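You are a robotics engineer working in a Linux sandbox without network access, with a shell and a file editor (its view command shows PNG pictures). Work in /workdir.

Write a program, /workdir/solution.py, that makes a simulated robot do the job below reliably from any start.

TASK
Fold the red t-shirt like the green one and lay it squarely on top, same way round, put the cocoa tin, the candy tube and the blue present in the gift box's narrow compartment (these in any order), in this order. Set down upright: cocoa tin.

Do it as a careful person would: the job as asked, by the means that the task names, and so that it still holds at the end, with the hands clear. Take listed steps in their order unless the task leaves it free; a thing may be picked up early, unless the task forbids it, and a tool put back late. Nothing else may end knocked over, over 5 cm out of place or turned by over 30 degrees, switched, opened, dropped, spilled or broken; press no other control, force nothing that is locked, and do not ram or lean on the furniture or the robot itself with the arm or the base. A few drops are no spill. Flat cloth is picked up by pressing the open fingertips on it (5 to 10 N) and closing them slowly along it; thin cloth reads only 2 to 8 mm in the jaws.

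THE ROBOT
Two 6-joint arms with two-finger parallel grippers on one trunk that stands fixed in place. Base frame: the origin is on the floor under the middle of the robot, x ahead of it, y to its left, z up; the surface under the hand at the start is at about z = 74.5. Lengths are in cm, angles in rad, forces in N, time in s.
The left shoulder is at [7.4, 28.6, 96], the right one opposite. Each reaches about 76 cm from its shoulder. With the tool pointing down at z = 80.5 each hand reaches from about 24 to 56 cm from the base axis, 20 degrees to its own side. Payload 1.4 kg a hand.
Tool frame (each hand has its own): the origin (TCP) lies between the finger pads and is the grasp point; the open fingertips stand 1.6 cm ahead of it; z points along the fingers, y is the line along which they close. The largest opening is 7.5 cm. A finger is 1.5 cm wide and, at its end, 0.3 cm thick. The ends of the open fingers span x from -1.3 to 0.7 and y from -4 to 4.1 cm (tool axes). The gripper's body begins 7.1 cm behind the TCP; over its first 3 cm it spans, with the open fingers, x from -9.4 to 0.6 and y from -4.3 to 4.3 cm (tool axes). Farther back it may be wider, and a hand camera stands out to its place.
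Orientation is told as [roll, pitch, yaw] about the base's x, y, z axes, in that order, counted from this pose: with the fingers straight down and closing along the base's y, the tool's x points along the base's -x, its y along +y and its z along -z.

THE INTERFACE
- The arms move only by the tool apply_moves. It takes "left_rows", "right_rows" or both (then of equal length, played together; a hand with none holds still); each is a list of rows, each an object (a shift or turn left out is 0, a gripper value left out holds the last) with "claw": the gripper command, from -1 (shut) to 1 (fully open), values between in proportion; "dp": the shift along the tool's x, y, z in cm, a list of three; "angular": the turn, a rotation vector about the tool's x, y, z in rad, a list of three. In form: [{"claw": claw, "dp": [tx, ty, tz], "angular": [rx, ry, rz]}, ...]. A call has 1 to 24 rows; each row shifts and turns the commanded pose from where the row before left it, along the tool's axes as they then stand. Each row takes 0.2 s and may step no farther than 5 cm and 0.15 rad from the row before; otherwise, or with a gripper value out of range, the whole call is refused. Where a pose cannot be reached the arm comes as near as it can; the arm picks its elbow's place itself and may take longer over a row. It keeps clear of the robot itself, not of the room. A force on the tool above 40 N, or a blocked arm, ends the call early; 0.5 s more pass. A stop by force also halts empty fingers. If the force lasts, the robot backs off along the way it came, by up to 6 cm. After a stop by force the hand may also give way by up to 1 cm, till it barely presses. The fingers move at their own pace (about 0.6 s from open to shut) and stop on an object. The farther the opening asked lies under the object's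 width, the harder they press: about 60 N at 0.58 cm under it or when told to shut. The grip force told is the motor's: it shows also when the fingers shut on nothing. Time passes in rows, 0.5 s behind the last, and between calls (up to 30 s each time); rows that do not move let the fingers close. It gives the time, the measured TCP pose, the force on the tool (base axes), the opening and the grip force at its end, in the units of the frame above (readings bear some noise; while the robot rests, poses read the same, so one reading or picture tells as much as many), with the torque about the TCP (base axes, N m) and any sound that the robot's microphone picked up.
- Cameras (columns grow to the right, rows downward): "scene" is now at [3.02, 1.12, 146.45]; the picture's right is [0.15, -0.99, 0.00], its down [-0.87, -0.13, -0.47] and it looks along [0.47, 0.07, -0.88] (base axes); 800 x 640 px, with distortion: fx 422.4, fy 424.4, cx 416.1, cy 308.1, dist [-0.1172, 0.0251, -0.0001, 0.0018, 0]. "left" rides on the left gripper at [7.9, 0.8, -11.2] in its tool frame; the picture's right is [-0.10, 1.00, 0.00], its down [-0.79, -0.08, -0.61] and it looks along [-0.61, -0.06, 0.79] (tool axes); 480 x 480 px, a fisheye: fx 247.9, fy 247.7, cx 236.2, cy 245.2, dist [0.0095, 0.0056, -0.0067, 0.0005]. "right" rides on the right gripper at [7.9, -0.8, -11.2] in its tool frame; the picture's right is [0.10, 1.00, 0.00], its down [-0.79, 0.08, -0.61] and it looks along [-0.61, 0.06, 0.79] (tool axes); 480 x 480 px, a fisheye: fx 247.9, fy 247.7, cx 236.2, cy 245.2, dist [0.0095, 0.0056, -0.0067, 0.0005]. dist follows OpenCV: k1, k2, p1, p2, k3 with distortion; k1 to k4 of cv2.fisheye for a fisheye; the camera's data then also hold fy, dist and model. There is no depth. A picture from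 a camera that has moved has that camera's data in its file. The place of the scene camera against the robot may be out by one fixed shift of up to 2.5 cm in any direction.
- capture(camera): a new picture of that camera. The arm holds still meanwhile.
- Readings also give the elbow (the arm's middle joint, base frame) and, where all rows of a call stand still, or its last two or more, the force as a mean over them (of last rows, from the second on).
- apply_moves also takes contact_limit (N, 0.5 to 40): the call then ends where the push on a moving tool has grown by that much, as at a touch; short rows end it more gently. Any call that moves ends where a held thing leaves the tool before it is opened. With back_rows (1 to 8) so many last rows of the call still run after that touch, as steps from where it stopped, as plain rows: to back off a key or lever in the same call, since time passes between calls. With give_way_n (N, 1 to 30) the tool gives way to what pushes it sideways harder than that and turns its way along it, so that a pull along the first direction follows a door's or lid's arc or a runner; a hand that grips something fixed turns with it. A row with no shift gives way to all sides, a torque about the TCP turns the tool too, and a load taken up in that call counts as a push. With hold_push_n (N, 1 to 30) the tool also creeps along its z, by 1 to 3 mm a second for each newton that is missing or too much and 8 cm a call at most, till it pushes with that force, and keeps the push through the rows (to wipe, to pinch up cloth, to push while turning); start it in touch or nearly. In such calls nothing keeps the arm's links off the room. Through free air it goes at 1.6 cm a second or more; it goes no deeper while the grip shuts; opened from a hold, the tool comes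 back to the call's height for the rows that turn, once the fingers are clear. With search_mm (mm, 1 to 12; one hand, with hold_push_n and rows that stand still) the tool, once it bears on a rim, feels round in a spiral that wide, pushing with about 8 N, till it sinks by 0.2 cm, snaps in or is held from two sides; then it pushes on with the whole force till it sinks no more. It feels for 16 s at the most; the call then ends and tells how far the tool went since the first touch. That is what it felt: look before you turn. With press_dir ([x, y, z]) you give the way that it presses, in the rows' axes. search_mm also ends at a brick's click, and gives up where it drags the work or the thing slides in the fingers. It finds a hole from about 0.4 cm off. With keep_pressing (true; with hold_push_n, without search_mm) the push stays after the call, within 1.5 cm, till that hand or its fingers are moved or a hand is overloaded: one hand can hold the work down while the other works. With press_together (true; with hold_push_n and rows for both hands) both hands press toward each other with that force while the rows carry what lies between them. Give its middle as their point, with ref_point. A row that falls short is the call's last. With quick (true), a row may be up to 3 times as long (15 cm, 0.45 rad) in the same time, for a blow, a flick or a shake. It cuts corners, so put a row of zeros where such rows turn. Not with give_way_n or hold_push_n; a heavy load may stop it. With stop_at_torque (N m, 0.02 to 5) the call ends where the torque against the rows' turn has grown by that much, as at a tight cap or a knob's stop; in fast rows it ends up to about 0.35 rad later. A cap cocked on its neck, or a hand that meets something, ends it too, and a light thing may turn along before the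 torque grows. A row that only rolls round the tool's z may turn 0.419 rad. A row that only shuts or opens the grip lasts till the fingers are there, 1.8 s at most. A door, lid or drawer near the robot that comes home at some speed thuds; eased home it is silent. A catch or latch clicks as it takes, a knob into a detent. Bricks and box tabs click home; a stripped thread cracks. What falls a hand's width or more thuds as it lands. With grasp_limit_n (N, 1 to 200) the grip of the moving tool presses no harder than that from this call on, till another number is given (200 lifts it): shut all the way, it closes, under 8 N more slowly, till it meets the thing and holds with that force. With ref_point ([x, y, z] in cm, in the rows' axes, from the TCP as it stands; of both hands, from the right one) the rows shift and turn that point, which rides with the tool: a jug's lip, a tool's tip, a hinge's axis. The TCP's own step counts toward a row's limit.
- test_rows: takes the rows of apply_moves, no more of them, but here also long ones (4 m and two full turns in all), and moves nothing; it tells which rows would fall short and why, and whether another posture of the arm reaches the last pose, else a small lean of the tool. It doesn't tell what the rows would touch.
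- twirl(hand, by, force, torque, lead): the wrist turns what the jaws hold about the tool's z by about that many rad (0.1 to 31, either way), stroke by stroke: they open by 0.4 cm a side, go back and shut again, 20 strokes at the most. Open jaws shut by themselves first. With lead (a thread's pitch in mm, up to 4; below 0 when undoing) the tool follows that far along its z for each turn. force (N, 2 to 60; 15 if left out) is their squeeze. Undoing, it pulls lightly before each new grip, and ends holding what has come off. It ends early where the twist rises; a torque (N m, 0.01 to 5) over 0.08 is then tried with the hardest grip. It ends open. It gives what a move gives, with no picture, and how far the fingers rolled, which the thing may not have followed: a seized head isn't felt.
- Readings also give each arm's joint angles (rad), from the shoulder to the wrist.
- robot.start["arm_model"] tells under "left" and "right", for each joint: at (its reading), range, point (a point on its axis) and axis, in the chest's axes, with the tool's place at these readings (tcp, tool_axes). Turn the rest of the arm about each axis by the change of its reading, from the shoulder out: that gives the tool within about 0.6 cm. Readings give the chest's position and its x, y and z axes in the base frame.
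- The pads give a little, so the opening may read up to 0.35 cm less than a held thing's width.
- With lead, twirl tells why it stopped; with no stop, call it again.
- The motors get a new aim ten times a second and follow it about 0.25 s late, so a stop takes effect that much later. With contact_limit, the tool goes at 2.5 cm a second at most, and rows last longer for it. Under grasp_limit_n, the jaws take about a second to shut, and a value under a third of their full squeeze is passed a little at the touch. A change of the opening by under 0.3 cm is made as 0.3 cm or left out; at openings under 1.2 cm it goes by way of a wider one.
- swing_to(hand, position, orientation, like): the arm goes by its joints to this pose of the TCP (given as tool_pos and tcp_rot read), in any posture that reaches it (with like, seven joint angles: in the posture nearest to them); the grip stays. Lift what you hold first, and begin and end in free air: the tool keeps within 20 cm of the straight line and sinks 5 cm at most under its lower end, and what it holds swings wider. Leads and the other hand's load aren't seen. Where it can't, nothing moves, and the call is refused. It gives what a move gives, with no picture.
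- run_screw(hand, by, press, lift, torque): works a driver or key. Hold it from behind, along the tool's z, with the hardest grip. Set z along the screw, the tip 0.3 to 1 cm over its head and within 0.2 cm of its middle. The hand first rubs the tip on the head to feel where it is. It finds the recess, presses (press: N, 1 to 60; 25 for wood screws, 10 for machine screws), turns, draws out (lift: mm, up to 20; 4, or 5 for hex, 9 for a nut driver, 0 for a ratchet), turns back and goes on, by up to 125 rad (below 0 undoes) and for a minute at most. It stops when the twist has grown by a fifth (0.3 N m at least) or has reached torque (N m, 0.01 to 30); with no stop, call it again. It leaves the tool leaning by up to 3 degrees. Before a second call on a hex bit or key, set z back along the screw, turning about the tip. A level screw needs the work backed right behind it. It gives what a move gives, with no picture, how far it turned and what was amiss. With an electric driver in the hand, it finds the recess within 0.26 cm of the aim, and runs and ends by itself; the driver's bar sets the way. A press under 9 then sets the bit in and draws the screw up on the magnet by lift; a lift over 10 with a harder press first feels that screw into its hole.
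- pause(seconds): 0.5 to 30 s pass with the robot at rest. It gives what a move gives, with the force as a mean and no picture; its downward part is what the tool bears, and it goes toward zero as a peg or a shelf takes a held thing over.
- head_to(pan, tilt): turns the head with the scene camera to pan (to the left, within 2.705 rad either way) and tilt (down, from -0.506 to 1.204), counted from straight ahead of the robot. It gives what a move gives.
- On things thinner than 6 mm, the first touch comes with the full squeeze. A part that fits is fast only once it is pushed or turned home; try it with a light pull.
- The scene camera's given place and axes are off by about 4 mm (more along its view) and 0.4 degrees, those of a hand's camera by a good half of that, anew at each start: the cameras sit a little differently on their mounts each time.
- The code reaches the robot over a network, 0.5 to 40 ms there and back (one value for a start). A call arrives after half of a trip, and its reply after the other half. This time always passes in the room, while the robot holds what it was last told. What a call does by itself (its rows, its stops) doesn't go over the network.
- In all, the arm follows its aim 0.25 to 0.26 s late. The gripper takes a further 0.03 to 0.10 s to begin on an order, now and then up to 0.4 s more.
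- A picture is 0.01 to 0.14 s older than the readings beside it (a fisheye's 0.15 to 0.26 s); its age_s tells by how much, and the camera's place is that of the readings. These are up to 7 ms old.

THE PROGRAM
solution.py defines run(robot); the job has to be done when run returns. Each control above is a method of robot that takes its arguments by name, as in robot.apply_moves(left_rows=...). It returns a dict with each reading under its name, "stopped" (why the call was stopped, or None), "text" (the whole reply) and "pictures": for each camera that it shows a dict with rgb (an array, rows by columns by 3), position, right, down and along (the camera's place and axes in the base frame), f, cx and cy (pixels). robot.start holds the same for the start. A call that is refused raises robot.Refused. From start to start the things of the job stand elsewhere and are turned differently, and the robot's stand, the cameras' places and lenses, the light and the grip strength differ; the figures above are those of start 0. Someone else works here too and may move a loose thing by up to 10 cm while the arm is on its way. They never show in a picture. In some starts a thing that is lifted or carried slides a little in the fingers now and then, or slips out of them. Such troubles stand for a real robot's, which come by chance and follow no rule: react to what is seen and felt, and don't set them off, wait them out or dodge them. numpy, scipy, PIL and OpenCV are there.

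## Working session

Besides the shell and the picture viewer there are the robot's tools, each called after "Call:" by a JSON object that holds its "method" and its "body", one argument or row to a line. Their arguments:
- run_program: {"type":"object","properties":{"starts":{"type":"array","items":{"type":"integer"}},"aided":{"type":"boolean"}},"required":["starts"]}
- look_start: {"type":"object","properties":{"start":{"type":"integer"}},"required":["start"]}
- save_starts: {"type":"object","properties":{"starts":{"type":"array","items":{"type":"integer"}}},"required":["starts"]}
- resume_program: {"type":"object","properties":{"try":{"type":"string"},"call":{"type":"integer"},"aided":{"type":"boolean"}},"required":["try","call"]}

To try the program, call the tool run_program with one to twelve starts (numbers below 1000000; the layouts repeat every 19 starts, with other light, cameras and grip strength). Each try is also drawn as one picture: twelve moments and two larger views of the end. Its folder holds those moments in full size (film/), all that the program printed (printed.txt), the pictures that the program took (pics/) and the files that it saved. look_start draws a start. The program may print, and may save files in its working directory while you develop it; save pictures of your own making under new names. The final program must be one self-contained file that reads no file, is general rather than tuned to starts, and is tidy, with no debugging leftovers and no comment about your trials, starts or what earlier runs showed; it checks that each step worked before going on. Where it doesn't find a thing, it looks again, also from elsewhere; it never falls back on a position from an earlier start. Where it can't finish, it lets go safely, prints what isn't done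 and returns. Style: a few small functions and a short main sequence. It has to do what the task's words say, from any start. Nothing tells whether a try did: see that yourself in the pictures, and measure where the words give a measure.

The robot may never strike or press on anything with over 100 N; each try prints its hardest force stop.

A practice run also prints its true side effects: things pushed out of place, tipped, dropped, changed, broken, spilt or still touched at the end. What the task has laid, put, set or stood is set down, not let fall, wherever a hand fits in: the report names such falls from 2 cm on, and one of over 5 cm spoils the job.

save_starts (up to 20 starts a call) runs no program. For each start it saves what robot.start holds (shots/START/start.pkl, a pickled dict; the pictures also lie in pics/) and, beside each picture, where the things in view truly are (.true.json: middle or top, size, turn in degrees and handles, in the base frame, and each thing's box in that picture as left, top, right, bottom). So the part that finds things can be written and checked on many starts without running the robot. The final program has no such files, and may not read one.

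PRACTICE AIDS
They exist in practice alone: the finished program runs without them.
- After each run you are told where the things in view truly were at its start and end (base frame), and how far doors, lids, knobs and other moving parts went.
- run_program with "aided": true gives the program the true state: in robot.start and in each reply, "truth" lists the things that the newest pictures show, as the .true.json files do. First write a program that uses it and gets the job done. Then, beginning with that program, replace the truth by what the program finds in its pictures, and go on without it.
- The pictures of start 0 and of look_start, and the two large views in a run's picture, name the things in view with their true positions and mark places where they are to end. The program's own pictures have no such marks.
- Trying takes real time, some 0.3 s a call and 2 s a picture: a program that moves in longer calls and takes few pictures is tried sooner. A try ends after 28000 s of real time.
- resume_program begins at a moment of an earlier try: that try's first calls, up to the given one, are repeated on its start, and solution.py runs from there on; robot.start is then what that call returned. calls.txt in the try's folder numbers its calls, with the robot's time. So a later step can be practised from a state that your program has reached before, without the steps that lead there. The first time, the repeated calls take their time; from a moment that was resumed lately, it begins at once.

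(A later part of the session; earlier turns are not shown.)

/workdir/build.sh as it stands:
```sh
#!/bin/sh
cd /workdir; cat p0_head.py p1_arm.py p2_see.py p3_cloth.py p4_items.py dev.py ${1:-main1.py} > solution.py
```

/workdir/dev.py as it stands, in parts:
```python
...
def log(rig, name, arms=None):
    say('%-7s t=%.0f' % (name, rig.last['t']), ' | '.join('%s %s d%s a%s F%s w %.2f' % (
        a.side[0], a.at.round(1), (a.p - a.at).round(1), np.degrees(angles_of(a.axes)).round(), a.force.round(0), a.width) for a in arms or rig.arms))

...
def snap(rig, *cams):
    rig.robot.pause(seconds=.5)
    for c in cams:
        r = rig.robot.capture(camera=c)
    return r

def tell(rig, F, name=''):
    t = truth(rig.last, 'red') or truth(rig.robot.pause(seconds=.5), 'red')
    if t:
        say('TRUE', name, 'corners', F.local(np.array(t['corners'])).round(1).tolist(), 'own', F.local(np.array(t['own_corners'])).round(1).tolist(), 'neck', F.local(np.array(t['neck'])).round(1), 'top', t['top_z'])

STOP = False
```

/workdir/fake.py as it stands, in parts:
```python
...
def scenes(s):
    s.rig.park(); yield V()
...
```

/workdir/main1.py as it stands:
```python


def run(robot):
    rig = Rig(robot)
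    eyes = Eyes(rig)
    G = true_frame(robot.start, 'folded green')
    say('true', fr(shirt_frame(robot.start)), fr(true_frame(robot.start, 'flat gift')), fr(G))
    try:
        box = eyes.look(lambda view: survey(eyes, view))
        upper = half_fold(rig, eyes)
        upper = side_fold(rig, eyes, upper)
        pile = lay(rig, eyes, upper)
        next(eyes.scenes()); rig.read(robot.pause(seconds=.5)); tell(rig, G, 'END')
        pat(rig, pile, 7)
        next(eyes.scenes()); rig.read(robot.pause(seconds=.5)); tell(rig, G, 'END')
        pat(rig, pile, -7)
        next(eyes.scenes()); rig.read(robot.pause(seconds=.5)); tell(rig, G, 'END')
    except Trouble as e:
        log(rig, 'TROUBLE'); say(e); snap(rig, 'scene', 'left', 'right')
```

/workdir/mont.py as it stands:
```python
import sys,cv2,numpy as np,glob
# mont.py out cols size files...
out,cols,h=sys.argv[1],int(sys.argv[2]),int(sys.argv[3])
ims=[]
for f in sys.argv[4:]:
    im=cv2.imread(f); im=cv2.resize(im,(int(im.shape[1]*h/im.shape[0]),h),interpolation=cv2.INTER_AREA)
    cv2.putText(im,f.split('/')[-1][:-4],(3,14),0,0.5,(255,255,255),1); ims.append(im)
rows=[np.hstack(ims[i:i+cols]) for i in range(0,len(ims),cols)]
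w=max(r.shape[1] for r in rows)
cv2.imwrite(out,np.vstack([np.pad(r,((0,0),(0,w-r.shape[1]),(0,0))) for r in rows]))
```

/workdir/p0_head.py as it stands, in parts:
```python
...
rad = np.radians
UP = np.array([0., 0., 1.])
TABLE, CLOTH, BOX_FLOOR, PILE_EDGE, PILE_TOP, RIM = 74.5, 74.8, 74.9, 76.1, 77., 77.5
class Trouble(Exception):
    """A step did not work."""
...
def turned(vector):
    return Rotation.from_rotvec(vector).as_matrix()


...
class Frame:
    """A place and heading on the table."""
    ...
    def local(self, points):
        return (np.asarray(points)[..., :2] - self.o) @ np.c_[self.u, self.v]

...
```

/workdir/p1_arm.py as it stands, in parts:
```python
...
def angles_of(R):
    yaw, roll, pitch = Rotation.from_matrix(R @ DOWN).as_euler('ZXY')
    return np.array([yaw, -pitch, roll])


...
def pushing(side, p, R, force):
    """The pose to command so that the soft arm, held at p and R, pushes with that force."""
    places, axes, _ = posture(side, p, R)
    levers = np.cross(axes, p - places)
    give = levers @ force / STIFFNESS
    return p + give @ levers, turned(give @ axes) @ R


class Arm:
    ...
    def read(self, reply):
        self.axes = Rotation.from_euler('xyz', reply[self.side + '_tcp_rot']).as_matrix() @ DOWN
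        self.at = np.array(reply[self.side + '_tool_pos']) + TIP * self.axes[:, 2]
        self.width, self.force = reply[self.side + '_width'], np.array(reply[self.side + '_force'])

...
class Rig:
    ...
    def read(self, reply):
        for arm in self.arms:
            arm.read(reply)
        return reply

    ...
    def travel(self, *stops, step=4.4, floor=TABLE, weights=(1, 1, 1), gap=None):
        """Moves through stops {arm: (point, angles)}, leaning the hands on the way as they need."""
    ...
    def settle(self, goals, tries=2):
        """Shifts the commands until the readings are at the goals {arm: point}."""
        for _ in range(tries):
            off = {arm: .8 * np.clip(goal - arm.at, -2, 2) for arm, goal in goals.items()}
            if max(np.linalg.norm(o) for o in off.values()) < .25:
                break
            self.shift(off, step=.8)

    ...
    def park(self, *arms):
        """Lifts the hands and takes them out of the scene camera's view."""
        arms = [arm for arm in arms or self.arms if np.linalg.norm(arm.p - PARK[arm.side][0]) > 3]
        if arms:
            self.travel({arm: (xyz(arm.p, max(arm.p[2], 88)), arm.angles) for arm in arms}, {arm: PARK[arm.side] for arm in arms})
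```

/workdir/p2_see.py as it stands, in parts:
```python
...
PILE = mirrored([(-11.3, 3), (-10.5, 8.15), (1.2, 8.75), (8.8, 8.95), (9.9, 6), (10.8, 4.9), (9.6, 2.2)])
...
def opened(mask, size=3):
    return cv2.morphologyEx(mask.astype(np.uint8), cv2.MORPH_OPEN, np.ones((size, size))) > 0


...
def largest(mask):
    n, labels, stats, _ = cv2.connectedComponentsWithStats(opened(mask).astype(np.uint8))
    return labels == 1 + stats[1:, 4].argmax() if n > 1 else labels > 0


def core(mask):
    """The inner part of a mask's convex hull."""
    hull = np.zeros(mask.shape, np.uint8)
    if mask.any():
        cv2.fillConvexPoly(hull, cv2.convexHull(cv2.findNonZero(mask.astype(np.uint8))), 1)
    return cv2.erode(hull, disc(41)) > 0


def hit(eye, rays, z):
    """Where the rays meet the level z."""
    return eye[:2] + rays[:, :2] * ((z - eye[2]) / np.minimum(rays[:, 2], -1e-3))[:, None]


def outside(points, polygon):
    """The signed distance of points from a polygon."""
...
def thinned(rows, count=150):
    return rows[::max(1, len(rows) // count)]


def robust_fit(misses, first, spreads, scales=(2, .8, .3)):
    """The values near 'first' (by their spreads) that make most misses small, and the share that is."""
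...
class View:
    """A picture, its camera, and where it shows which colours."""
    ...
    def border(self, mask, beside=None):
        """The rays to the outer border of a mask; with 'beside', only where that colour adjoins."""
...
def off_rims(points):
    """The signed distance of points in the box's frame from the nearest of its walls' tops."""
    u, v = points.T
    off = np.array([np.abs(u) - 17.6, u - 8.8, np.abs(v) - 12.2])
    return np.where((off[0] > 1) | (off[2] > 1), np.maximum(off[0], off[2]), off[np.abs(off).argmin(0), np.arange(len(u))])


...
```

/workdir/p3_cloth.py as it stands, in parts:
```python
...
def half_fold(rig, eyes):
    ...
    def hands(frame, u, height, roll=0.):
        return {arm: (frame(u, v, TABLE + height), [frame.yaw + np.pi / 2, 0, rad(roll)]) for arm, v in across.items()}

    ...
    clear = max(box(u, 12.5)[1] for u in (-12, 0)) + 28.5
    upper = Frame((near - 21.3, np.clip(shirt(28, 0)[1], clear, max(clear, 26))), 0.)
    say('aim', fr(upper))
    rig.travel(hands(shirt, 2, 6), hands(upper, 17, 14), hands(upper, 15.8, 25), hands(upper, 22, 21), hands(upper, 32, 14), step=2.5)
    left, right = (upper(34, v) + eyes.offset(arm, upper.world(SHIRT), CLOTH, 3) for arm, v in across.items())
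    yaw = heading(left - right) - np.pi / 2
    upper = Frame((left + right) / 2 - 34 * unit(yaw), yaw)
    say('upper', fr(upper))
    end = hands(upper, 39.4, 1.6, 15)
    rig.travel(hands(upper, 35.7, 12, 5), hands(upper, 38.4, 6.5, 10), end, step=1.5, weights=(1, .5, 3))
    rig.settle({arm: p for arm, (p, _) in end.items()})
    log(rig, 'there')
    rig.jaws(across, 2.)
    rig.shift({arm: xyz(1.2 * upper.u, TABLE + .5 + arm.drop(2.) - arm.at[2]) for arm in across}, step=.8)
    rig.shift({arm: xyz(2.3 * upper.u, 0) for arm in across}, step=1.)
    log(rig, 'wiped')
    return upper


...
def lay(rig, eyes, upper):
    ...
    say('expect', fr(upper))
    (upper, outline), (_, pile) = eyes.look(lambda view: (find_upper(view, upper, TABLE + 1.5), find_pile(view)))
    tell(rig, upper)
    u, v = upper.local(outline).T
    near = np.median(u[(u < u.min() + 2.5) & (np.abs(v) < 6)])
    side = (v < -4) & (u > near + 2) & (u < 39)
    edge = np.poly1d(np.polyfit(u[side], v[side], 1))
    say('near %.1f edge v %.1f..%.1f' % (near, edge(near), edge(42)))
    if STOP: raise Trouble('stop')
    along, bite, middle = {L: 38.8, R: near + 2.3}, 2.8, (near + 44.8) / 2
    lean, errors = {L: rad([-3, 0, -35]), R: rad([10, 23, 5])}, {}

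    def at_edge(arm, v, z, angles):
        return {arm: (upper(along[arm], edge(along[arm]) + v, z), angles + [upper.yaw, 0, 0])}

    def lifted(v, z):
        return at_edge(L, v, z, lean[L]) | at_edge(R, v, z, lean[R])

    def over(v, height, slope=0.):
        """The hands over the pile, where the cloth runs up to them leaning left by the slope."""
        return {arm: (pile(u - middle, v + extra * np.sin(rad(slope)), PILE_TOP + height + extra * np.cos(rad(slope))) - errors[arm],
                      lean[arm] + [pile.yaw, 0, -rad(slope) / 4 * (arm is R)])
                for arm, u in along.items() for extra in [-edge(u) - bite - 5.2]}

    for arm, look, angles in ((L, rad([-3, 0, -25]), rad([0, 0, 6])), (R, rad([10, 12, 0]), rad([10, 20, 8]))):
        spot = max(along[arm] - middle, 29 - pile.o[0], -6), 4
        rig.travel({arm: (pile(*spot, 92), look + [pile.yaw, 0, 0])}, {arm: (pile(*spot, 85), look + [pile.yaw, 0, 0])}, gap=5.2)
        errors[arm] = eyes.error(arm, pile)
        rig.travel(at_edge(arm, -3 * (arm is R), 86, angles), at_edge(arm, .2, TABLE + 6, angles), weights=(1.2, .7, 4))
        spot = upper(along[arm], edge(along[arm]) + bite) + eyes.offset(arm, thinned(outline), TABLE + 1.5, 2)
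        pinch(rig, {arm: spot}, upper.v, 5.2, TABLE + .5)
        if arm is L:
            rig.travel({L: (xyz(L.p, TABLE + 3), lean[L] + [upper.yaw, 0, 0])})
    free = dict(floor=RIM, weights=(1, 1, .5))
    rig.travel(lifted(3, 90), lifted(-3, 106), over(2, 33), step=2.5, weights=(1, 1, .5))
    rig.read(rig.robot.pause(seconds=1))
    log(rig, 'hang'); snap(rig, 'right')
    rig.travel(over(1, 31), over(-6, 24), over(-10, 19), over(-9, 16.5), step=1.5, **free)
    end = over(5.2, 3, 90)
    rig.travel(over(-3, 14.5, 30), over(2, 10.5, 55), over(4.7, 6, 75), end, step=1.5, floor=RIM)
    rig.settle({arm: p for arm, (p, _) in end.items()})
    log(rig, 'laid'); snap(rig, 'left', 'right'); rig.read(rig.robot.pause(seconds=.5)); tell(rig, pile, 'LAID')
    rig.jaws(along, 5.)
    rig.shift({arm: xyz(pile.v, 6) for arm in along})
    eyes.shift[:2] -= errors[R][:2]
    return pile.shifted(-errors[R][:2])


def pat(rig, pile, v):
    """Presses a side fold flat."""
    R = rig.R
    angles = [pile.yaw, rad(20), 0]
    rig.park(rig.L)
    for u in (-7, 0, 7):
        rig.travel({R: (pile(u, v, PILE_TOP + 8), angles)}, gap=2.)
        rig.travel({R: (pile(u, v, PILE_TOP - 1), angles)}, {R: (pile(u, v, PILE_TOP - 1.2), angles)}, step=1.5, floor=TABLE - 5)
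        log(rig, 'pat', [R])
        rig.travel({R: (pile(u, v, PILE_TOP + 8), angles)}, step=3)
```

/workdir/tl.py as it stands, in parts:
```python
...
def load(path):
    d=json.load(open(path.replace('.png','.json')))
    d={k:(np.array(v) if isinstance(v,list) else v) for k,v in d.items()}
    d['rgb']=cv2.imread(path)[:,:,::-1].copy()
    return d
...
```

```bash
cd /workdir; r=runs/022_start; python mont.py v/hang.png 3 480 ${r}1/pics/101_right.png ${r}3/pics/097_right.png ${r}16/pics/102_right.png ${r}1/pics/109_right.png ${r}3/pics/106_right.png ${r}16/pics/111_right.png; ls ${r}1/film
```

```text
00_0s.png
01_7s.png
02_23s.png
03_40s.png
04_52s.png
05_72s.png
06_90s.png
07_107s.png
08_129s.png
09_152s.png
10_170s.png
11_180s.png
```

View /workdir/v/hang.png

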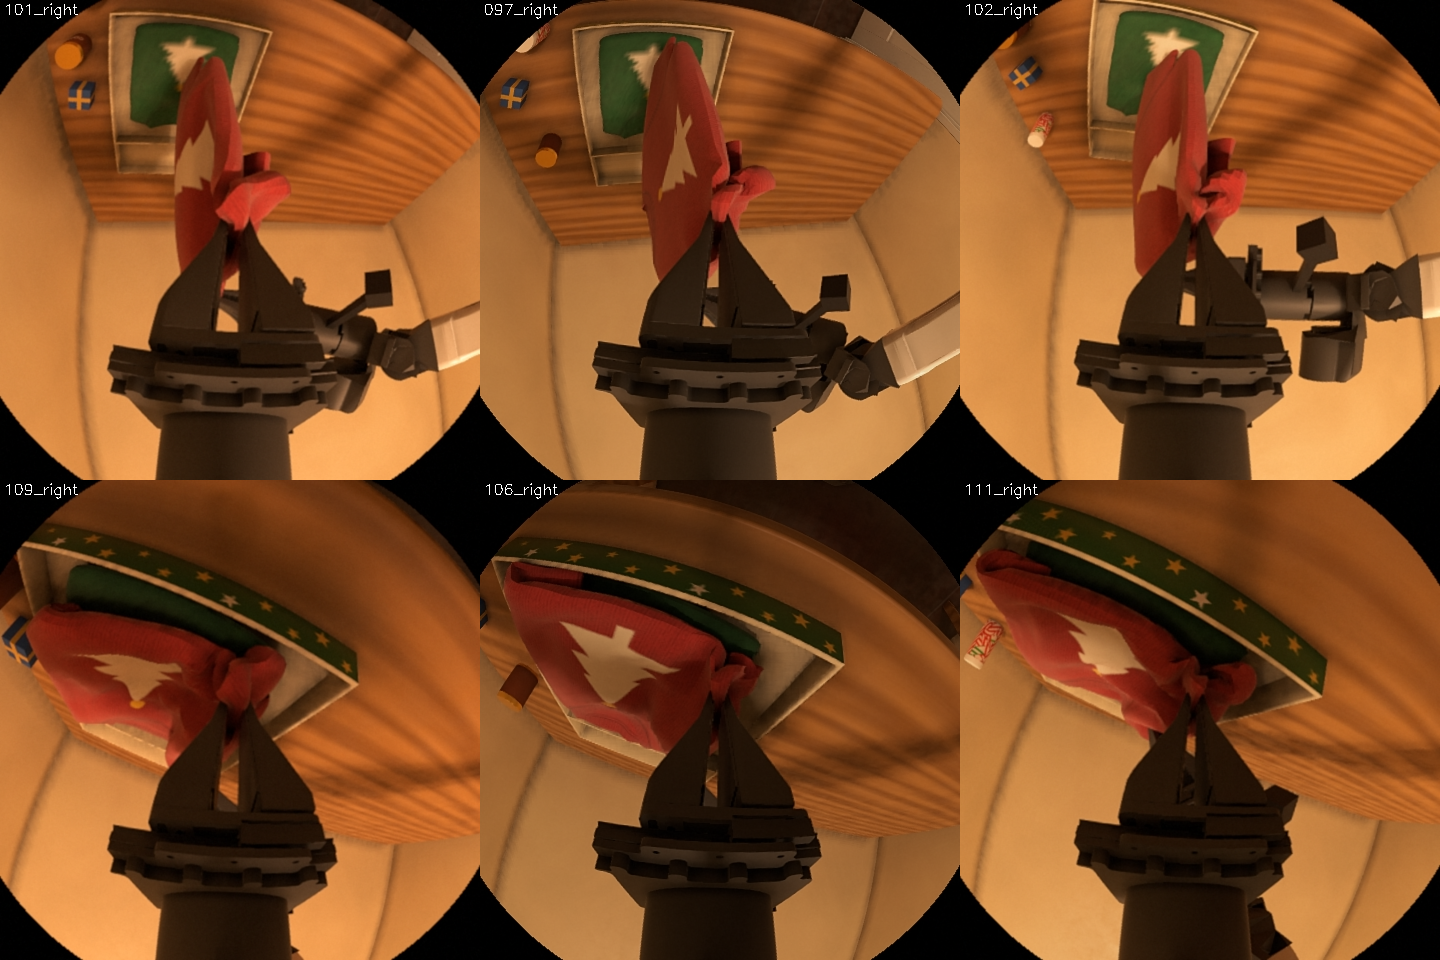

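```bash
cd /workdir; cat > t16.py <<'E'
import sys,json,glob,re
from tl import *
say=print
exec(open('p0_head.py').read()); exec(open('p1_arm.py').read()); exec(open('p2_see.py').read())
class A: pass
for s,n,e in ((1,101,9.2),(3,97,9.5),(12,103,10.4),(14,103,9.9),(16,102,9.5)):
    d=f'runs/022_start{s}'
    T={t['name']:t for t in json.load(open(f'shots/{s}/pics/000_scene.true.json'))['things']}
    G,B=(Frame(T[k]['centre'],rad(T[k]['yaw']+90)) for k in ('folded green t-shirt','flat gift box'))
    view=View(load(f'{d}/pics/{n:03d}_right.png'))
    l=[x for x in open(d+'/log.txt') if x.startswith('hang')][0]
    g=re.findall(r'\[([^\]]*)\]',l); arm=A(); arm.side='right'; arm.at=np.array(g[4].split(),float); Lat=np.array(g[0].split(),float)
    green=opened(view.green); rays=view.border(green,(view.pale|view.wood)&~core(green))
    rays=thinned(rays[np.abs(outside(G.local(hit(view.eye,rays,76.5)),PILE))<5]); 
    rims=view.rims(); rims=thinned(rims[np.abs(off_rims(B.local(hit(view.eye,rims,RIM))))<4])
    def cam(x):
        t=turned(x[3:]); return arm.at+x[:3]+t@(view.eye-arm.at),t
    def misses(x):
        eye,t=cam(x)
        return np.r_[outside(G.local(hit(eye,rays@t.T,76.5)),PILE),off_rims(B.local(hit(eye,rims@t.T,RIM)))]
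    x,share=robust_fit(misses,np.zeros(6),[1,1,.7,.06,.06,.06])
    eye,t=cam(x)
    red=view.border(largest(view.red))@t.T
    z=arm.at[2]+x[2]-(e-2.8+16.65)
    P=G.local(hit(eye,red,z)); k=P[:,0]<P[:,0].min()+.7
    print(s,len(rays),len(rims),x[:3].round(1),np.degrees(x[3:]).round(),round(share,2),'hand',G.local(arm.at+x[:3]).round(1),'z',z.round(1),'corner',P[:,0].min().round(1),P[k,1].mean().round(1),'L',G.local(Lat).round(1),Lat[2]-arm.at[2])
E
python t16.py
```

```text
1 154 163 [-0.3  0.1 -0.1] [ 1.  1. -0.] 0.82 hand [-8.8  2.9] z 88.1 corner -10.0 3.5 L [4.7 3. ] -0.5
3 294 153 [-0.9  0.3 -0.3] [ 1.  2. -4.] 0.81 hand [-9.3  3.4] z 87.8 corner -13.3 2.7 L [5.3 1.6] -0.5
12 167 161 [-0.6 -0.1 -0.1] [-2.  0.  1.] 0.79 hand [-8.7  2.7] z 86.9 corner -11.4 1.2 L [1.9 0.5] 0.10000000000000853
14 161 159 [-0.9 -0.3 -0.8] [-4.  2.  0.] 0.74 hand [-9.3  4.1] z 86.3 corner -11.0 4.2 L [2.  1.4] 0.6000000000000085
16 168 154 [-0.9  0.6  0.4] [-2. -2.  1.] 0.76 hand [-9.4  2.7] z 87.2 corner -10.1 2.3 L [3.8 3. ] 0.29999999999999716
```

```bash
cd /workdir; mkdir -p old/023; cp p*.py dev.py main1.py old/023/
python - <<'E'
s=open('p3_cloth.py').read()
s=s.replace("end = hands(upper, 39.4, 1.6, 15)\n    rig.travel(hands(upper, 35.7, 12, 5), hands(upper, 38.4, 6.5, 10), end,","end = hands(upper, 38.7, 1.6, 15)\n    rig.travel(hands(upper, 35.2, 12, 5), hands(upper, 37.8, 6.5, 10), end,")
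s=s.replace("    if STOP: raise Trouble('stop')\n","")
old=s[s.index("    def over(v, height"):s.index("    for arm, look, angles in")]
new='''    def over(v, height, slope=0., skew=0.):
        """The hands over the pile, where the cloth runs up to them leaning left by the slope."""
        return {arm: (pile(u - middle + .5 * sign, v + skew * sign + .5 * extra * np.sin(rad(slope)), PILE_TOP + height + extra * np.cos(rad(slope))) - errors[arm],
                      lean[arm] + [pile.yaw, 0, -rad(slope) / 4 * (arm is R)])
                for (arm, u), sign in zip(along.items(), (1, -1)) for extra in [-edge(u) - bite - 5.2]}

'''
s=s.replace(old,new)
old=s[s.index("    rig.travel(lifted(3, 90)"):s.index("    rig.settle({arm: p for arm, (p, _) in end.items()})\n    log(rig, 'laid')")]
new='''    rig.travel(lifted(3, 90), lifted(-3, 106), over(4, 33), step=2.5, weights=(1, 1, .5))
    rig.read(rig.robot.pause(seconds=1))
    log(rig, 'hang'); snap(rig, 'right', 'scene'); rig.read(rig.robot.pause(seconds=.5)); tell(rig, pile, 'HANG')
    rig.travel(over(3.5, 31, 0, .5), over(-3.5, 24, 0, 1), over(-7.5, 19, 0, 1), over(-6.5, 16.5, 0, 1), step=1.5, **free)
    end = over(5.2, 3, 90)
    rig.travel(over(-1.5, 14.5, 30, .5), over(2.5, 10.5, 55), over(4.7, 6, 75), end, step=1.5, floor=RIM)
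'''
s=s.replace(old,new)
s=s.replace("snap(rig, 'left', 'right'); rig.read","snap(rig, 'left', 'right', 'scene'); rig.read")
old=s[s.index("def pat("):]
new='''def pat(rig, pile):
    """Presses both side folds flat."""
    R = rig.R
    angles = [pile.yaw, rad(20), 0]
    rig.park(rig.L)
    for u, v in (-7, 7), (0, 7), (7, 7), (7, -7), (0, -7), (-7, -7):
        above = {R: (pile(u, v, PILE_TOP + 7), angles)}
        rig.travel(above, gap=2.)
        p, axes = pushing(R.side, pile(u, v, PILE_TOP + 1), R.R, -5 * UP)
        rig.travel({R: (pile(u, v, PILE_TOP + 2), R.angles)}, {R: (p, angles_of(axes))}, step=1., floor=TABLE - 5, weights=(4, 4, 4))
        log(rig, 'pat', [R])
        rig.travel({R: (pile(u, v, PILE_TOP + 2), angles)}, above, step=3, floor=TABLE - 5)
'''
s=s.replace(old,new)
open('p3_cloth.py','w').write(s)
m=open('main1.py').read()
m=m.replace("""        pat(rig, pile, 7)
        next(eyes.scenes()); rig.read(robot.pause(seconds=.5)); tell(rig, G, 'END')
        pat(rig, pile, -7)
""","        pat(rig, pile)\n")
open('main1.py','w').write(m)
E
./build.sh main1.py; timeout 550 python fake.py 0 10 14
```

```text
0
   t=122
10
   t=121
14
   t=125
```

Call:
{"method": "run_program", "body": {
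  "starts": [1,2,3,5,6,7,8,10,11,12,14,18],
  "aided": true
}}

```text
start 1: the program ran to its end; ended at 172 s after 117 calls; force stops 0; side effects: none; picture: runs/024_start1/film.png
truly, at the start (base frame, cm): red t-shirt middle [48.6, 35.6, 74.7], its own corners (two of the hem, then the upper outer ends) [[23.9, 21.3, 74.7], [27.2, 54.5, 74.7], [62.5, 59.6, 74.8], [57.6, 9.4, 74.8]], the middle of its top edge [68.8, 33.7, 74.7], 100% lying open; cocoa tin middle [33.6, -35.4, 77.5], turned -82.0 degrees; gift box's narrow compartment top [59.4, -17.8, 74.9], turned -92.0 degrees; candy tube middle [23.4, -30.9, 78.2], turned -173.0 degrees; blue present middle [43.1, -35.5, 76.3], turned 79.0 degrees; folded green t-shirt middle [41.3, -17.3, 75.9], turned -92.0 degrees; flat gift box middle [46.2, -17.4, 76.0], turned -92.0 degrees
truly, at the end (base frame, cm): red t-shirt middle [39.1, -16.7, 78.4], its own corners (two of the hem, then the upper outer ends) [[48.5, -12.9, 77.7], [49.0, -20.4, 77.1], [41.7, -14.3, 77.1], [40.2, -14.2, 77.5]], the middle of its top edge [49.5, -17.6, 77.6], 27% lying open; cocoa tin middle [33.6, -35.4, 77.5], turned -82.0 degrees; gift box's narrow compartment top [59.4, -17.8, 74.9], turned -92.0 degrees; candy tube middle [23.4, -30.9, 78.2], turned -173.0 degrees; blue present middle [43.1, -35.5, 76.3], turned 79.0 degrees; folded green t-shirt middle [41.3, -17.3, 75.9], turned -92.0 degrees; flat gift box middle [46.2, -17.4, 76.0], turned -92.0 degrees

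start 2: the program ran to its end; ended at 183 s after 120 calls; force stops 0; side effects: none; picture: runs/024_start2/film.png
truly, at the start (base frame, cm): red t-shirt middle [47.9, 26.8, 74.7], its own corners (two of the hem, then the upper outer ends) [[25.9, 8.7, 74.7], [23.7, 42.0, 74.7], [57.7, 52.8, 74.8], [61.0, 2.4, 74.8]], the middle of its top edge [68.1, 28.1, 74.7], 100% lying open; cocoa tin middle [24.4, -34.9, 77.5], turned 16.0 degrees; gift box's narrow compartment top [62.3, -16.7, 74.9], turned -92.0 degrees; candy tube middle [46.5, -33.8, 78.2], turned -74.0 degrees; blue present middle [40.3, -40.6, 76.3], turned -173.0 degrees; folded green t-shirt middle [44.1, -16.1, 75.9], turned -93.0 degrees; flat gift box middle [49.0, -16.2, 76.0], turned -92.0 degrees
truly, at the end (base frame, cm): red t-shirt middle [42.6, -16.1, 78.2], its own corners (two of the hem, then the upper outer ends) [[53.9, -11.5, 77.1], [54.1, -21.1, 77.6], [44.5, -14.3, 77.1], [42.4, -15.7, 77.5]], the middle of its top edge [52.0, -16.9, 78.1], 29% lying open; cocoa tin middle [24.4, -34.9, 77.5], turned 16.0 degrees; gift box's narrow compartment top [62.3, -16.7, 74.9], turned -92.0 degrees; candy tube middle [46.5, -33.8, 78.2], turned -74.0 degrees; blue present middle [40.3, -40.6, 76.3], turned -173.0 degrees; folded green t-shirt middle [44.1, -16.1, 75.9], turned -93.0 degrees

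start 3: the program ran to its end; ended at 180 s after 119 calls; force stops 0; side effects: none; picture: runs/024_start3/film.png
truly, at the start (base frame, cm): red t-shirt middle [54.9, 36.4, 74.7], its own corners (two of the hem, then the upper outer ends) [[33.8, 17.2, 74.7], [30.0, 50.3, 74.7], [63.5, 62.7, 74.8], [69.2, 12.6, 74.8]], the middle of its top edge [75.1, 38.7, 74.7], 100% lying open; cocoa tin middle [51.3, -30.1, 77.5], turned 14.0 degrees; gift box's narrow compartment top [59.5, -9.4, 74.9], turned -91.0 degrees; candy tube middle [27.5, -27.6, 78.2], turned -157.0 degrees; blue present middle [37.7, -34.1, 76.3], turned -26.0 degrees; folded green t-shirt middle [41.4, -9.1, 75.9], turned -91.0 degrees; flat gift box middle [46.3, -9.2, 76.0], turned -91.0 degrees
truly, at the end (base frame, cm): red t-shirt middle [39.6, -9.8, 78.2], its own corners (two of the hem, then the upper outer ends) [[50.2, -5.2, 77.8], [50.9, -13.6, 77.7], [43.1, -7.7, 77.1], [40.6, -9.3, 78.5]], the middle of its top edge [49.5, -12.2, 78.0], 28% lying open; cocoa tin middle [51.3, -30.1, 77.5], turned 14.0 degrees; gift box's narrow compartment top [59.5, -9.4, 74.9], turned -91.0 degrees; candy tube middle [27.5, -27.6, 78.2], turned -157.0 degrees; blue present middle [37.7, -34.1, 76.3], turned -26.0 degrees; folded green t-shirt middle [41.4, -9.1, 75.9], turned -91.0 degrees

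start 5: the program ran to its end; ended at 177 s after 120 calls; force stops 0; side effects: none; picture: runs/024_start5/film.png
truly, at the start (base frame, cm): red t-shirt middle [49.6, 28.3, 74.7], its own corners (two of the hem, then the upper outer ends) [[28.8, 8.8, 74.7], [24.5, 41.8, 74.7], [57.8, 54.8, 74.8], [64.2, 4.7, 74.8]], the middle of its top edge [69.7, 30.9, 74.7], 100% lying open; cocoa tin middle [51.7, -40.6, 77.5], turned -66.0 degrees; gift box's narrow compartment top [59.5, -18.3, 74.9], turned -100.0 degrees; candy tube middle [22.4, -26.8, 78.2], turned 59.0 degrees; blue present middle [42.7, -37.9, 76.3], turned -86.0 degrees; folded green t-shirt middle [41.6, -15.0, 75.9], turned -101.0 degrees; flat gift box middle [46.5, -15.9, 76.0], turned -100.0 degrees
truly, at the end (base frame, cm): red t-shirt middle [40.1, -15.7, 78.4], its own corners (two of the hem, then the upper outer ends) [[49.2, -13.1, 78.1], [48.6, -18.8, 78.4], [44.0, -13.9, 77.1], [41.3, -18.9, 78.3]], the middle of its top edge [50.3, -17.6, 77.6], 26% lying open; cocoa tin middle [51.7, -40.6, 77.5], turned -66.0 degrees; gift box's narrow compartment top [59.5, -18.3, 74.9], turned -100.0 degrees; candy tube middle [22.4, -26.8, 78.2], turned 59.0 degrees; blue present middle [42.7, -37.9, 76.3], turned -86.0 degrees; folded green t-shirt middle [41.6, -15.0, 75.9], turned -101.0 degrees; flat gift box middle [46.5, -15.9, 76.0], turned -100.0 degrees

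start 6: the program ran to its end; ended at 180 s after 122 calls; force stops 0; side effects: none; picture: runs/024_start6/film.png
truly, at the start (base frame, cm): red t-shirt middle [48.3, 29.6, 74.7], its own corners (two of the hem, then the upper outer ends) [[22.6, 17.3, 74.7], [28.5, 50.1, 74.7], [64.1, 52.4, 74.8], [55.1, 2.7, 74.8]], the middle of its top edge [68.3, 26.0, 74.7], 100% lying open; cocoa tin middle [29.7, -40.2, 77.5], turned 3.0 degrees; gift box's narrow compartment top [55.5, -14.9, 74.9], turned -95.0 degrees; candy tube middle [35.6, -32.3, 78.2], turned 63.0 degrees; blue present middle [51.0, -41.0, 76.3], turned -109.0 degrees; folded green t-shirt middle [37.4, -13.3, 75.9], turned -96.0 degrees; flat gift box middle [42.3, -13.7, 76.0], turned -95.0 degrees
truly, at the end (base frame, cm): red t-shirt middle [35.7, -13.3, 78.2], its own corners (two of the hem, then the upper outer ends) [[46.4, -9.3, 77.7], [46.2, -16.4, 77.7], [36.0, -10.7, 77.1], [37.0, -12.1, 77.6]], the middle of its top edge [45.4, -16.5, 78.1], 28% lying open; cocoa tin middle [29.7, -40.2, 77.5], turned 3.0 degrees; gift box's narrow compartment top [55.5, -14.9, 74.9], turned -95.0 degrees; candy tube middle [35.6, -32.3, 78.2], turned 63.0 degrees; blue present middle [51.0, -41.0, 76.3], turned -109.0 degrees; folded green t-shirt middle [37.4, -13.3, 75.9], turned -96.0 degrees; flat gift box middle [42.3, -13.7, 76.0], turned -95.0 degrees

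start 7: the program ran to its end; ended at 13 s after 14 calls; force stops 0; side effects: none; picture: runs/024_start7/film.png
truly, at the start (base frame, cm): red t-shirt middle [47.9, 31.0, 74.7], its own corners (two of the hem, then the upper outer ends) [[22.7, 17.7, 74.7], [27.2, 50.7, 74.7], [62.7, 54.5, 74.8], [55.9, 4.5, 74.8]], the middle of its top edge [68.0, 28.3, 74.7], 100% lying open; cocoa tin middle [24.0, -39.3, 77.5], turned 88.0 degrees; gift box's narrow compartment top [54.0, -17.9, 74.9], turned -87.0 degrees; candy tube middle [39.7, -40.9, 78.2], turned 132.0 degrees; blue present middle [48.9, -38.9, 76.3], turned -140.0 degrees; folded green t-shirt middle [35.8, -19.1, 75.9], turned -87.0 degrees; flat gift box middle [40.7, -18.7, 76.0], turned -87.0 degrees
truly, at the end (base frame, cm): red t-shirt middle [47.9, 31.0, 74.7], its own corners (two of the hem, then the upper outer ends) [[22.7, 17.7, 74.7], [27.2, 50.7, 74.7], [62.7, 54.5, 74.8], [55.9, 4.5, 74.8]], the middle of its top edge [68.0, 28.3, 74.7], 100% lying open; cocoa tin middle [24.0, -39.3, 77.5], turned 88.0 degrees; gift box's narrow compartment top [54.0, -17.9, 74.9], turned -87.0 degrees; candy tube middle [39.7, -40.9, 78.2], turned 132.0 degrees; blue present middle [48.9, -38.9, 76.3], turned -140.0 degrees; folded green t-shirt middle [35.8, -19.1, 75.9], turned -87.0 degrees; flat gift box middle [40.7, -18.7, 76.0], turned -87.0 degrees

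start 8: the program ran to its end; ended at 187 s after 121 calls; force stops 0; side effects: none; picture: runs/024_start8/film.png
truly, at the start (base frame, cm): red t-shirt middle [46.8, 29.0, 74.7], its own corners (two of the hem, then the upper outer ends) [[24.1, 11.7, 74.7], [23.2, 45.0, 74.7], [57.6, 54.6, 74.8], [59.0, 4.1, 74.8]], the middle of its top edge [67.1, 29.6, 74.7], 100% lying open; cocoa tin middle [47.7, -40.4, 77.5], turned -120.0 degrees; gift box's narrow compartment top [61.8, -12.8, 74.9], turned -73.0 degrees; candy tube middle [25.7, -38.3, 78.2], turned 20.0 degrees; blue present middle [40.2, -39.4, 76.3], turned -79.0 degrees; folded green t-shirt middle [44.4, -18.1, 75.9], turned -74.0 degrees; flat gift box middle [49.1, -16.6, 76.0], turned -73.0 degrees
truly, at the end (base frame, cm): red t-shirt middle [42.2, -19.1, 78.2], its own corners (two of the hem, then the upper outer ends) [[50.3, -11.6, 77.1], [53.2, -19.4, 77.1], [43.6, -16.7, 77.1], [41.4, -15.5, 77.1]], the middle of its top edge [52.9, -17.7, 78.6], 29% lying open; cocoa tin middle [47.7, -40.4, 77.5], turned -120.0 degrees; gift box's narrow compartment top [61.8, -12.8, 74.9], turned -73.0 degrees; candy tube middle [25.7, -38.3, 78.2], turned 20.0 degrees; blue present middle [40.2, -39.4, 76.3], turned -79.0 degrees; folded green t-shirt middle [44.4, -18.1, 75.9], turned -74.0 degrees; flat gift box middle [49.1, -16.6, 76.0], turned -73.0 degrees

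start 10: the program ran to its end; ended at 136 s after 91 calls; force stops 0; side effects: eve tee is still touched; picture: runs/024_start10/film.png
truly, at the start (base frame, cm): red t-shirt middle [45.0, 30.3, 74.7], its own corners (two of the hem, then the upper outer ends) [[21.3, 14.4, 74.7], [22.5, 47.7, 74.7], [57.4, 55.1, 74.8], [55.6, 4.7, 74.8]], the middle of its top edge [65.3, 29.6, 74.7], 100% lying open; cocoa tin middle [21.1, -32.1, 77.5], turned 86.0 degrees; gift box's narrow compartment top [48.3, -9.9, 74.9], turned -89.0 degrees; candy tube middle [37.9, -28.5, 78.2], turned 172.0 degrees; blue present middle [46.2, -35.1, 76.3], turned -108.0 degrees; folded green t-shirt middle [30.1, -10.2, 75.9], turned -90.0 degrees; flat gift box middle [35.0, -10.1, 76.0], turned -89.0 degrees
truly, at the end (base frame, cm): red t-shirt middle [28.3, -11.3, 78.9], its own corners (two of the hem, then the upper outer ends) [[36.5, -11.5, 77.1], [38.2, -12.2, 78.3], [30.6, -8.1, 77.1], [27.6, -13.1, 79.4]], the middle of its top edge [38.9, -12.7, 79.4], 24% lying open; cocoa tin middle [21.1, -32.1, 77.5], turned 86.0 degrees; gift box's narrow compartment top [48.3, -9.9, 74.9], turned -89.0 degrees; candy tube middle [37.9, -28.5, 78.2], turned 172.0 degrees; blue present middle [46.2, -35.1, 76.3], turned -108.0 degrees; flat gift box middle [35.0, -10.1, 76.0], turned -89.0 degrees; folded green t-shirt middle [30.1, -10.2, 75.9], turned -90.0 degrees

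start 11: the program ran to its end; ended at 191 s after 122 calls; force stops 0; side effects: none; picture: runs/024_start11/film.png
truly, at the start (base frame, cm): red t-shirt middle [47.8, 33.8, 74.7], its own corners (two of the hem, then the upper outer ends) [[23.4, 19.2, 74.7], [26.1, 52.3, 74.7], [61.3, 58.0, 74.8], [57.2, 7.8, 74.8]], the middle of its top edge [68.0, 32.2, 74.7], 100% lying open; cocoa tin middle [25.0, -34.4, 77.5], turned 103.0 degrees; gift box's narrow compartment top [56.3, -12.6, 74.9], turned -97.0 degrees; candy tube middle [32.9, -34.2, 78.2], turned -83.0 degrees; blue present middle [53.6, -36.7, 76.3], turned -22.0 degrees; folded green t-shirt middle [38.3, -10.5, 75.9], turned -97.0 degrees; flat gift box middle [43.2, -11.0, 76.0], turned -97.0 degrees
truly, at the end (base frame, cm): red t-shirt middle [35.4, -10.7, 78.2], its own corners (two of the hem, then the upper outer ends) [[43.5, -6.9, 78.0], [43.7, -13.7, 77.1], [38.7, -9.7, 77.1], [39.4, -11.1, 77.5]], the middle of its top edge [45.9, -13.4, 77.4], 29% lying open; cocoa tin middle [25.0, -34.4, 77.5], turned 103.0 degrees; gift box's narrow compartment top [56.3, -12.6, 74.9], turned -97.0 degrees; candy tube middle [32.9, -34.2, 78.2], turned -83.0 degrees; blue present middle [53.6, -36.7, 76.3], turned -22.0 degrees; folded green t-shirt middle [38.3, -10.5, 75.9], turned -97.0 degrees; flat gift box middle [43.2, -11.0, 76.0], turned -97.0 degrees

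start 12: the program ran to its end; ended at 185 s after 122 calls; force stops 0; side effects: none; picture: runs/024_start12/film.png
truly, at the start (base frame, cm): red t-shirt middle [57.6, 34.0, 74.7], its own corners (two of the hem, then the upper outer ends) [[33.2, 19.3, 74.7], [35.8, 52.5, 74.7], [71.0, 58.3, 74.8], [67.1, 8.0, 74.8]], the middle of its top edge [77.8, 32.5, 74.7], 100% lying open; cocoa tin middle [33.1, -38.5, 77.5], turned 88.0 degrees; gift box's narrow compartment top [66.2, -15.6, 74.9], turned -79.0 degrees; candy tube middle [39.5, -41.2, 78.2], turned 111.0 degrees; blue present middle [53.7, -40.6, 76.3], turned 122.0 degrees; folded green t-shirt middle [48.4, -19.1, 75.9], turned -79.0 degrees; flat gift box middle [53.2, -18.1, 76.0], turned -79.0 degrees
truly, at the end (base frame, cm): red t-shirt middle [46.5, -19.8, 78.2], its own corners (two of the hem, then the upper outer ends) [[55.0, -12.1, 77.9], [58.5, -24.5, 77.2], [49.0, -18.6, 77.1], [48.3, -20.3, 78.2]], the middle of its top edge [57.0, -19.3, 77.7], 28% lying open; cocoa tin middle [33.1, -38.5, 77.5], turned 88.0 degrees; gift box's narrow compartment top [66.2, -15.7, 74.9], turned -79.0 degrees; candy tube middle [39.5, -41.2, 78.2], turned 111.0 degrees; blue present middle [53.7, -40.6, 76.3], turned 122.0 degrees; folded green t-shirt middle [48.4, -19.2, 75.9], turned -79.0 degrees

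start 14: the program ran to its end; ended at 124 s after 84 calls; force stops 0; side effects: eve tee is still touched; picture: runs/024_start14/film.png
truly, at the start (base frame, cm): red t-shirt middle [54.1, 32.3, 74.7], its own corners (two of the hem, then the upper outer ends) [[30.1, 16.9, 74.7], [31.9, 50.1, 74.7], [66.9, 56.8, 74.8], [64.2, 6.4, 74.8]], the middle of its top edge [74.4, 31.2, 74.7], 100% lying open; cocoa tin middle [53.6, -35.0, 77.5], turned 94.0 degrees; gift box's narrow compartment top [68.0, -10.5, 74.9], turned -83.0 degrees; candy tube middle [29.4, -20.3, 78.2], turned 56.0 degrees; blue present middle [31.1, -31.9, 76.3], turned -124.0 degrees; folded green t-shirt middle [50.0, -12.7, 75.9], turned -84.0 degrees; flat gift box middle [54.9, -12.1, 76.0], turned -83.0 degrees
truly, at the end (base frame, cm): red t-shirt middle [43.5, 24.5, 75.8], its own corners (two of the hem, then the upper outer ends) [[54.8, 17.6, 77.1], [50.8, 35.7, 77.6], [43.8, 46.1, 74.7], [44.0, 26.0, 76.8]], the middle of its top edge [54.5, 21.6, 74.7], 37% lying open; cocoa tin middle [53.6, -35.0, 77.5], turned 94.0 degrees; gift box's narrow compartment top [68.0, -10.5, 74.9], turned -83.0 degrees; blue present middle [31.1, -31.9, 76.3], turned -124.0 degrees; folded green t-shirt middle [50.0, -12.7, 75.9], turned -84.0 degrees; flat gift box middle [54.9, -12.1, 76.0], turned -83.0 degrees

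start 18: the program ran to its end; ended at 185 s after 122 calls; force stops 0; side effects: none; picture: runs/024_start18/film.png
truly, at the start (base frame, cm): red t-shirt middle [56.5, 22.1, 74.7], its own corners (two of the hem, then the upper outer ends) [[31.6, 8.2, 74.7], [35.4, 41.3, 74.7], [70.8, 45.9, 74.8], [65.1, -4.2, 74.8]], the middle of its top edge [76.7, 19.8, 74.7], 100% lying open; cocoa tin middle [42.4, -45.2, 77.5], turned -66.0 degrees; gift box's narrow compartment top [67.9, -18.0, 74.9], turned -84.0 degrees; candy tube middle [50.0, -49.2, 78.2], turned -130.0 degrees; blue present middle [54.8, -41.1, 76.3], turned -81.0 degrees; folded green t-shirt middle [49.9, -20.0, 75.9], turned -84.0 degrees; flat gift box middle [54.7, -19.4, 76.0], turned -84.0 degrees
truly, at the end (base frame, cm): red t-shirt middle [49.2, -19.7, 78.3], its own corners (two of the hem, then the upper outer ends) [[57.8, -12.1, 77.1], [57.0, -24.7, 77.2], [51.3, -18.7, 77.1], [50.3, -23.1, 78.0]], the middle of its top edge [59.0, -17.8, 78.2], 27% lying open; cocoa tin middle [42.4, -45.2, 77.5], turned -66.0 degrees; gift box's narrow compartment top [67.9, -18.0, 74.9], turned -84.0 degrees; candy tube middle [50.0, -49.2, 78.2], turned -130.0 degrees; blue present middle [54.8, -41.1, 76.3], turned -81.0 degrees; door middle [-5.0, 83.4, 99.9], turned to 0.0 degrees (shut 0.0, open 100.0); folded green t-shirt middle [49.8, -20.0, 75.9], turned -84.0 degrees
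truly, parts that move: door turns from 0 (shut) to 100 (open) degrees: 0 at the start, 0 to 0 on the way, 0 at the end
```

```bash
cd /workdir; cat > sum.py <<'E'
# sum.py RUN : one line per start with the final corners (near-left, near-right, far-right, far-left) in the green shirt's frame
import sys,glob,re,json,numpy as np
rows=[]
for d in sorted(glob.glob(f'runs/{sys.argv[1]}_*'),key=lambda d:int(d.split('start')[1])):
    L=open(d+'/log.txt').read().splitlines(); n=d.split('start')[1]
    tag=sys.argv[2] if len(sys.argv)>2 else 'END'
    e=[l for l in L if l.startswith('TRUE '+tag)]; k=int(sys.argv[3]) if len(sys.argv)>3 else -1
    w=' '.join(re.sub(r'[\[\]]','',l.split('widths')[1]).strip() for l in L if 'widths' in l)
    ed=[l for l in L if l.startswith('near')]; ed=ed[-1].replace('near ','').replace('edge v ','') if ed else ''
    bad=[L[i+1][:60] if l.startswith('TROUBLE') else l[:70] for i,l in enumerate(L) if l.startswith(('TROUBLE','LAPSE','RETRY'))]
    s=''
    if e:
        c=np.array(json.loads(re.search(r'corners (\[\[.*?\]\])',e[k])[1])); c=c[np.argsort((np.arctan2(c[:,1],c[:,0])-np.pi/2)%(2*np.pi))]
        neck=np.array(re.search(r'neck \[(.*?)\]',e[k])[1].split(),float); top=float(e[k].split()[-1])
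        rows.append(np.r_[c.ravel(),neck,top]); s=' '.join('%5.1f,%5.1f'%tuple(p) for p in c)+' n%5.1f,%4.1f %.1f'%(*neck,top)
    print('%3s'%n,s,'|',ed,'|',w,*bad[:3])
if rows:
    for f in (np.median,np.std): print('   ',' '.join('%5.1f'%x for x in f(rows,0)))
E
python sum.py 024; python sum.py 024 END 0 | cut -c1-70; python fin.py v/fin.png 5 11 79.5 $(for s in 1 2 3 5 6 8 11 12 18; do echo runs/024_start$s; done)
```

```text
  1 -10.6,  8.7 -11.2, -7.2   7.0, -8.8   6.1,  9.6 n  8.2,-0.0 81.1 | 21.9 -7.9..-8.0 | 0.26, 0.18 0.18 0.44 0.63
  2 -10.5,  8.7 -11.9, -8.5  10.7, -9.6   8.1,  9.4 n  7.9,-0.4 80.8 | 22.7 -7.8..-8.5 | 0.24, 0.24 0.21 0.8 0.59
  3 -10.8,  7.6 -12.3, -8.9   9.8,-10.4   9.1,  8.0 n  8.2,-3.0 81.4 | 22.3 -8.1..-8.4 | 0.22, 0.29 0.22 0.5 0.65
  5 -11.3,  5.8  -9.4, -9.1   9.8, -8.8   8.2,  7.1 n  9.0,-0.9 81.2 | 21.3 -6.6..-7.2 | 0.18, 0.25 0.2 0.43 0.76
  6  -9.8,  8.0 -12.4, -8.4   9.7, -9.8   9.7,  8.1 n  8.3,-2.3 80.7 | 22.9 -9.0..-9.1 | 0.17, 0.2 0.22 0.67 0.73
  7  |  |  a shirt does not lie as it should
  8 -10.4,  9.2 -12.1, -9.9   9.0, -9.0   7.0,  9.0 n  8.3,-2.0 80.7 | 22.3 -9.4..-9.2 | 0.2, 0.23 0.23 0.49 0.79
 10  | 21.3 -6.5..-6.8 | 0.22, 0.18 0.24 0.4 0.84 LAPSE None ["row 13 (row 13: the arm would meet the robot's body; shor LAPSE None ["row 1 (row 1: the arm would meet the robot's body; short  LAPSE None ["row 1 (row 1: the arm would meet the robot's body; short 
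 11 -12.0,  8.4 -13.1, -9.1   8.8, -7.5   5.8,  8.4 n  7.9,-2.0 80.8 | 19.7 -7.3..-8.0 | 0.23, 0.19 0.23 0.46 0.63
 12 -10.7,  8.8 -12.3, -7.7   8.5,-11.3   8.5,  7.8 n  8.4,-1.8 80.9 | 21.9 -8.8..-8.7 | 0.21, 0.19 0.21 0.71 0.57
 14  | 22.0 -9.3..-8.5 | 0.26, 0.22 0.22 0.8 0.0 LAPSE None ["row 1 (row 1: the arm can't take that pose from this post the fingers missed the cloth
 18  -8.9,  9.5  -9.9, -7.6   7.4,-10.7   7.1,  9.9 n  9.3, 1.2 81.3 | 22.6 -8.3..-8.6 | 0.22, 0.25 0.22 0.68 0.58
    -10.6   8.7 -12.1  -8.5   9.0  -9.6   8.1   8.4   8.3  -1.8  80.9
      0.8   1.0   1.2   0.8   1.1   1.1   1.2   0.9   0.4   1.2   0.3
  1 -10.7,  8.2 -10.0, -7.6   7.8, -8.3   8.6,  5.9 n  8.4, 0.6 82.3 |
  2  -9.1,  8.9 -11.8, -8.3  10.8, -9.5   9.2,  8.4 n  8.1,-0.4 81.8 |
  3 -10.9,  7.2 -11.9, -8.7  10.8, -9.3   9.7,  7.6 n  8.7,-2.2 82.0 |
  5 -11.2,  6.0  -8.2, -9.5  10.1, -8.6   8.3,  7.5 n  9.6,-0.7 81.9 |
  6  -9.7,  6.9 -12.1, -8.0  10.6, -8.8  10.0,  8.3 n  8.8,-1.7 82.3 |
  7  |  |  a shirt does not lie as it should
  8 -10.3,  8.6 -12.1, -9.5   9.4, -8.8   8.8,  6.5 n  8.7,-1.8 82.4 |
 10  | 21.3 -6.5..-6.8 | 0.22, 0.18 0.24 0.4 0.84 LAPSE None ["row 13 
 11 -11.7,  7.8 -13.1, -8.3   4.6,-10.7   8.4,  5.6 n  8.2,-1.3 81.5 |
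 12 -10.9,  8.0 -12.1, -6.8   8.6,-11.2   9.5,  6.6 n  8.5,-1.7 81.9 |
 14  | 22.0 -9.3..-8.5 | 0.26, 0.22 0.22 0.8 0.0 LAPSE None ["row 1 (r
 18  -8.9,  9.1  -9.7, -7.3   9.2, -8.9   7.7,  9.1 n  9.4, 1.3 81.8 |
    -10.7   8.0 -11.9  -8.3   9.4  -8.9   8.8   7.5   8.7  -1.3  81.9
      0.9   0.9   1.5   0.9   1.9   0.9   0.7   1.1   0.5   1.1   0.3
```

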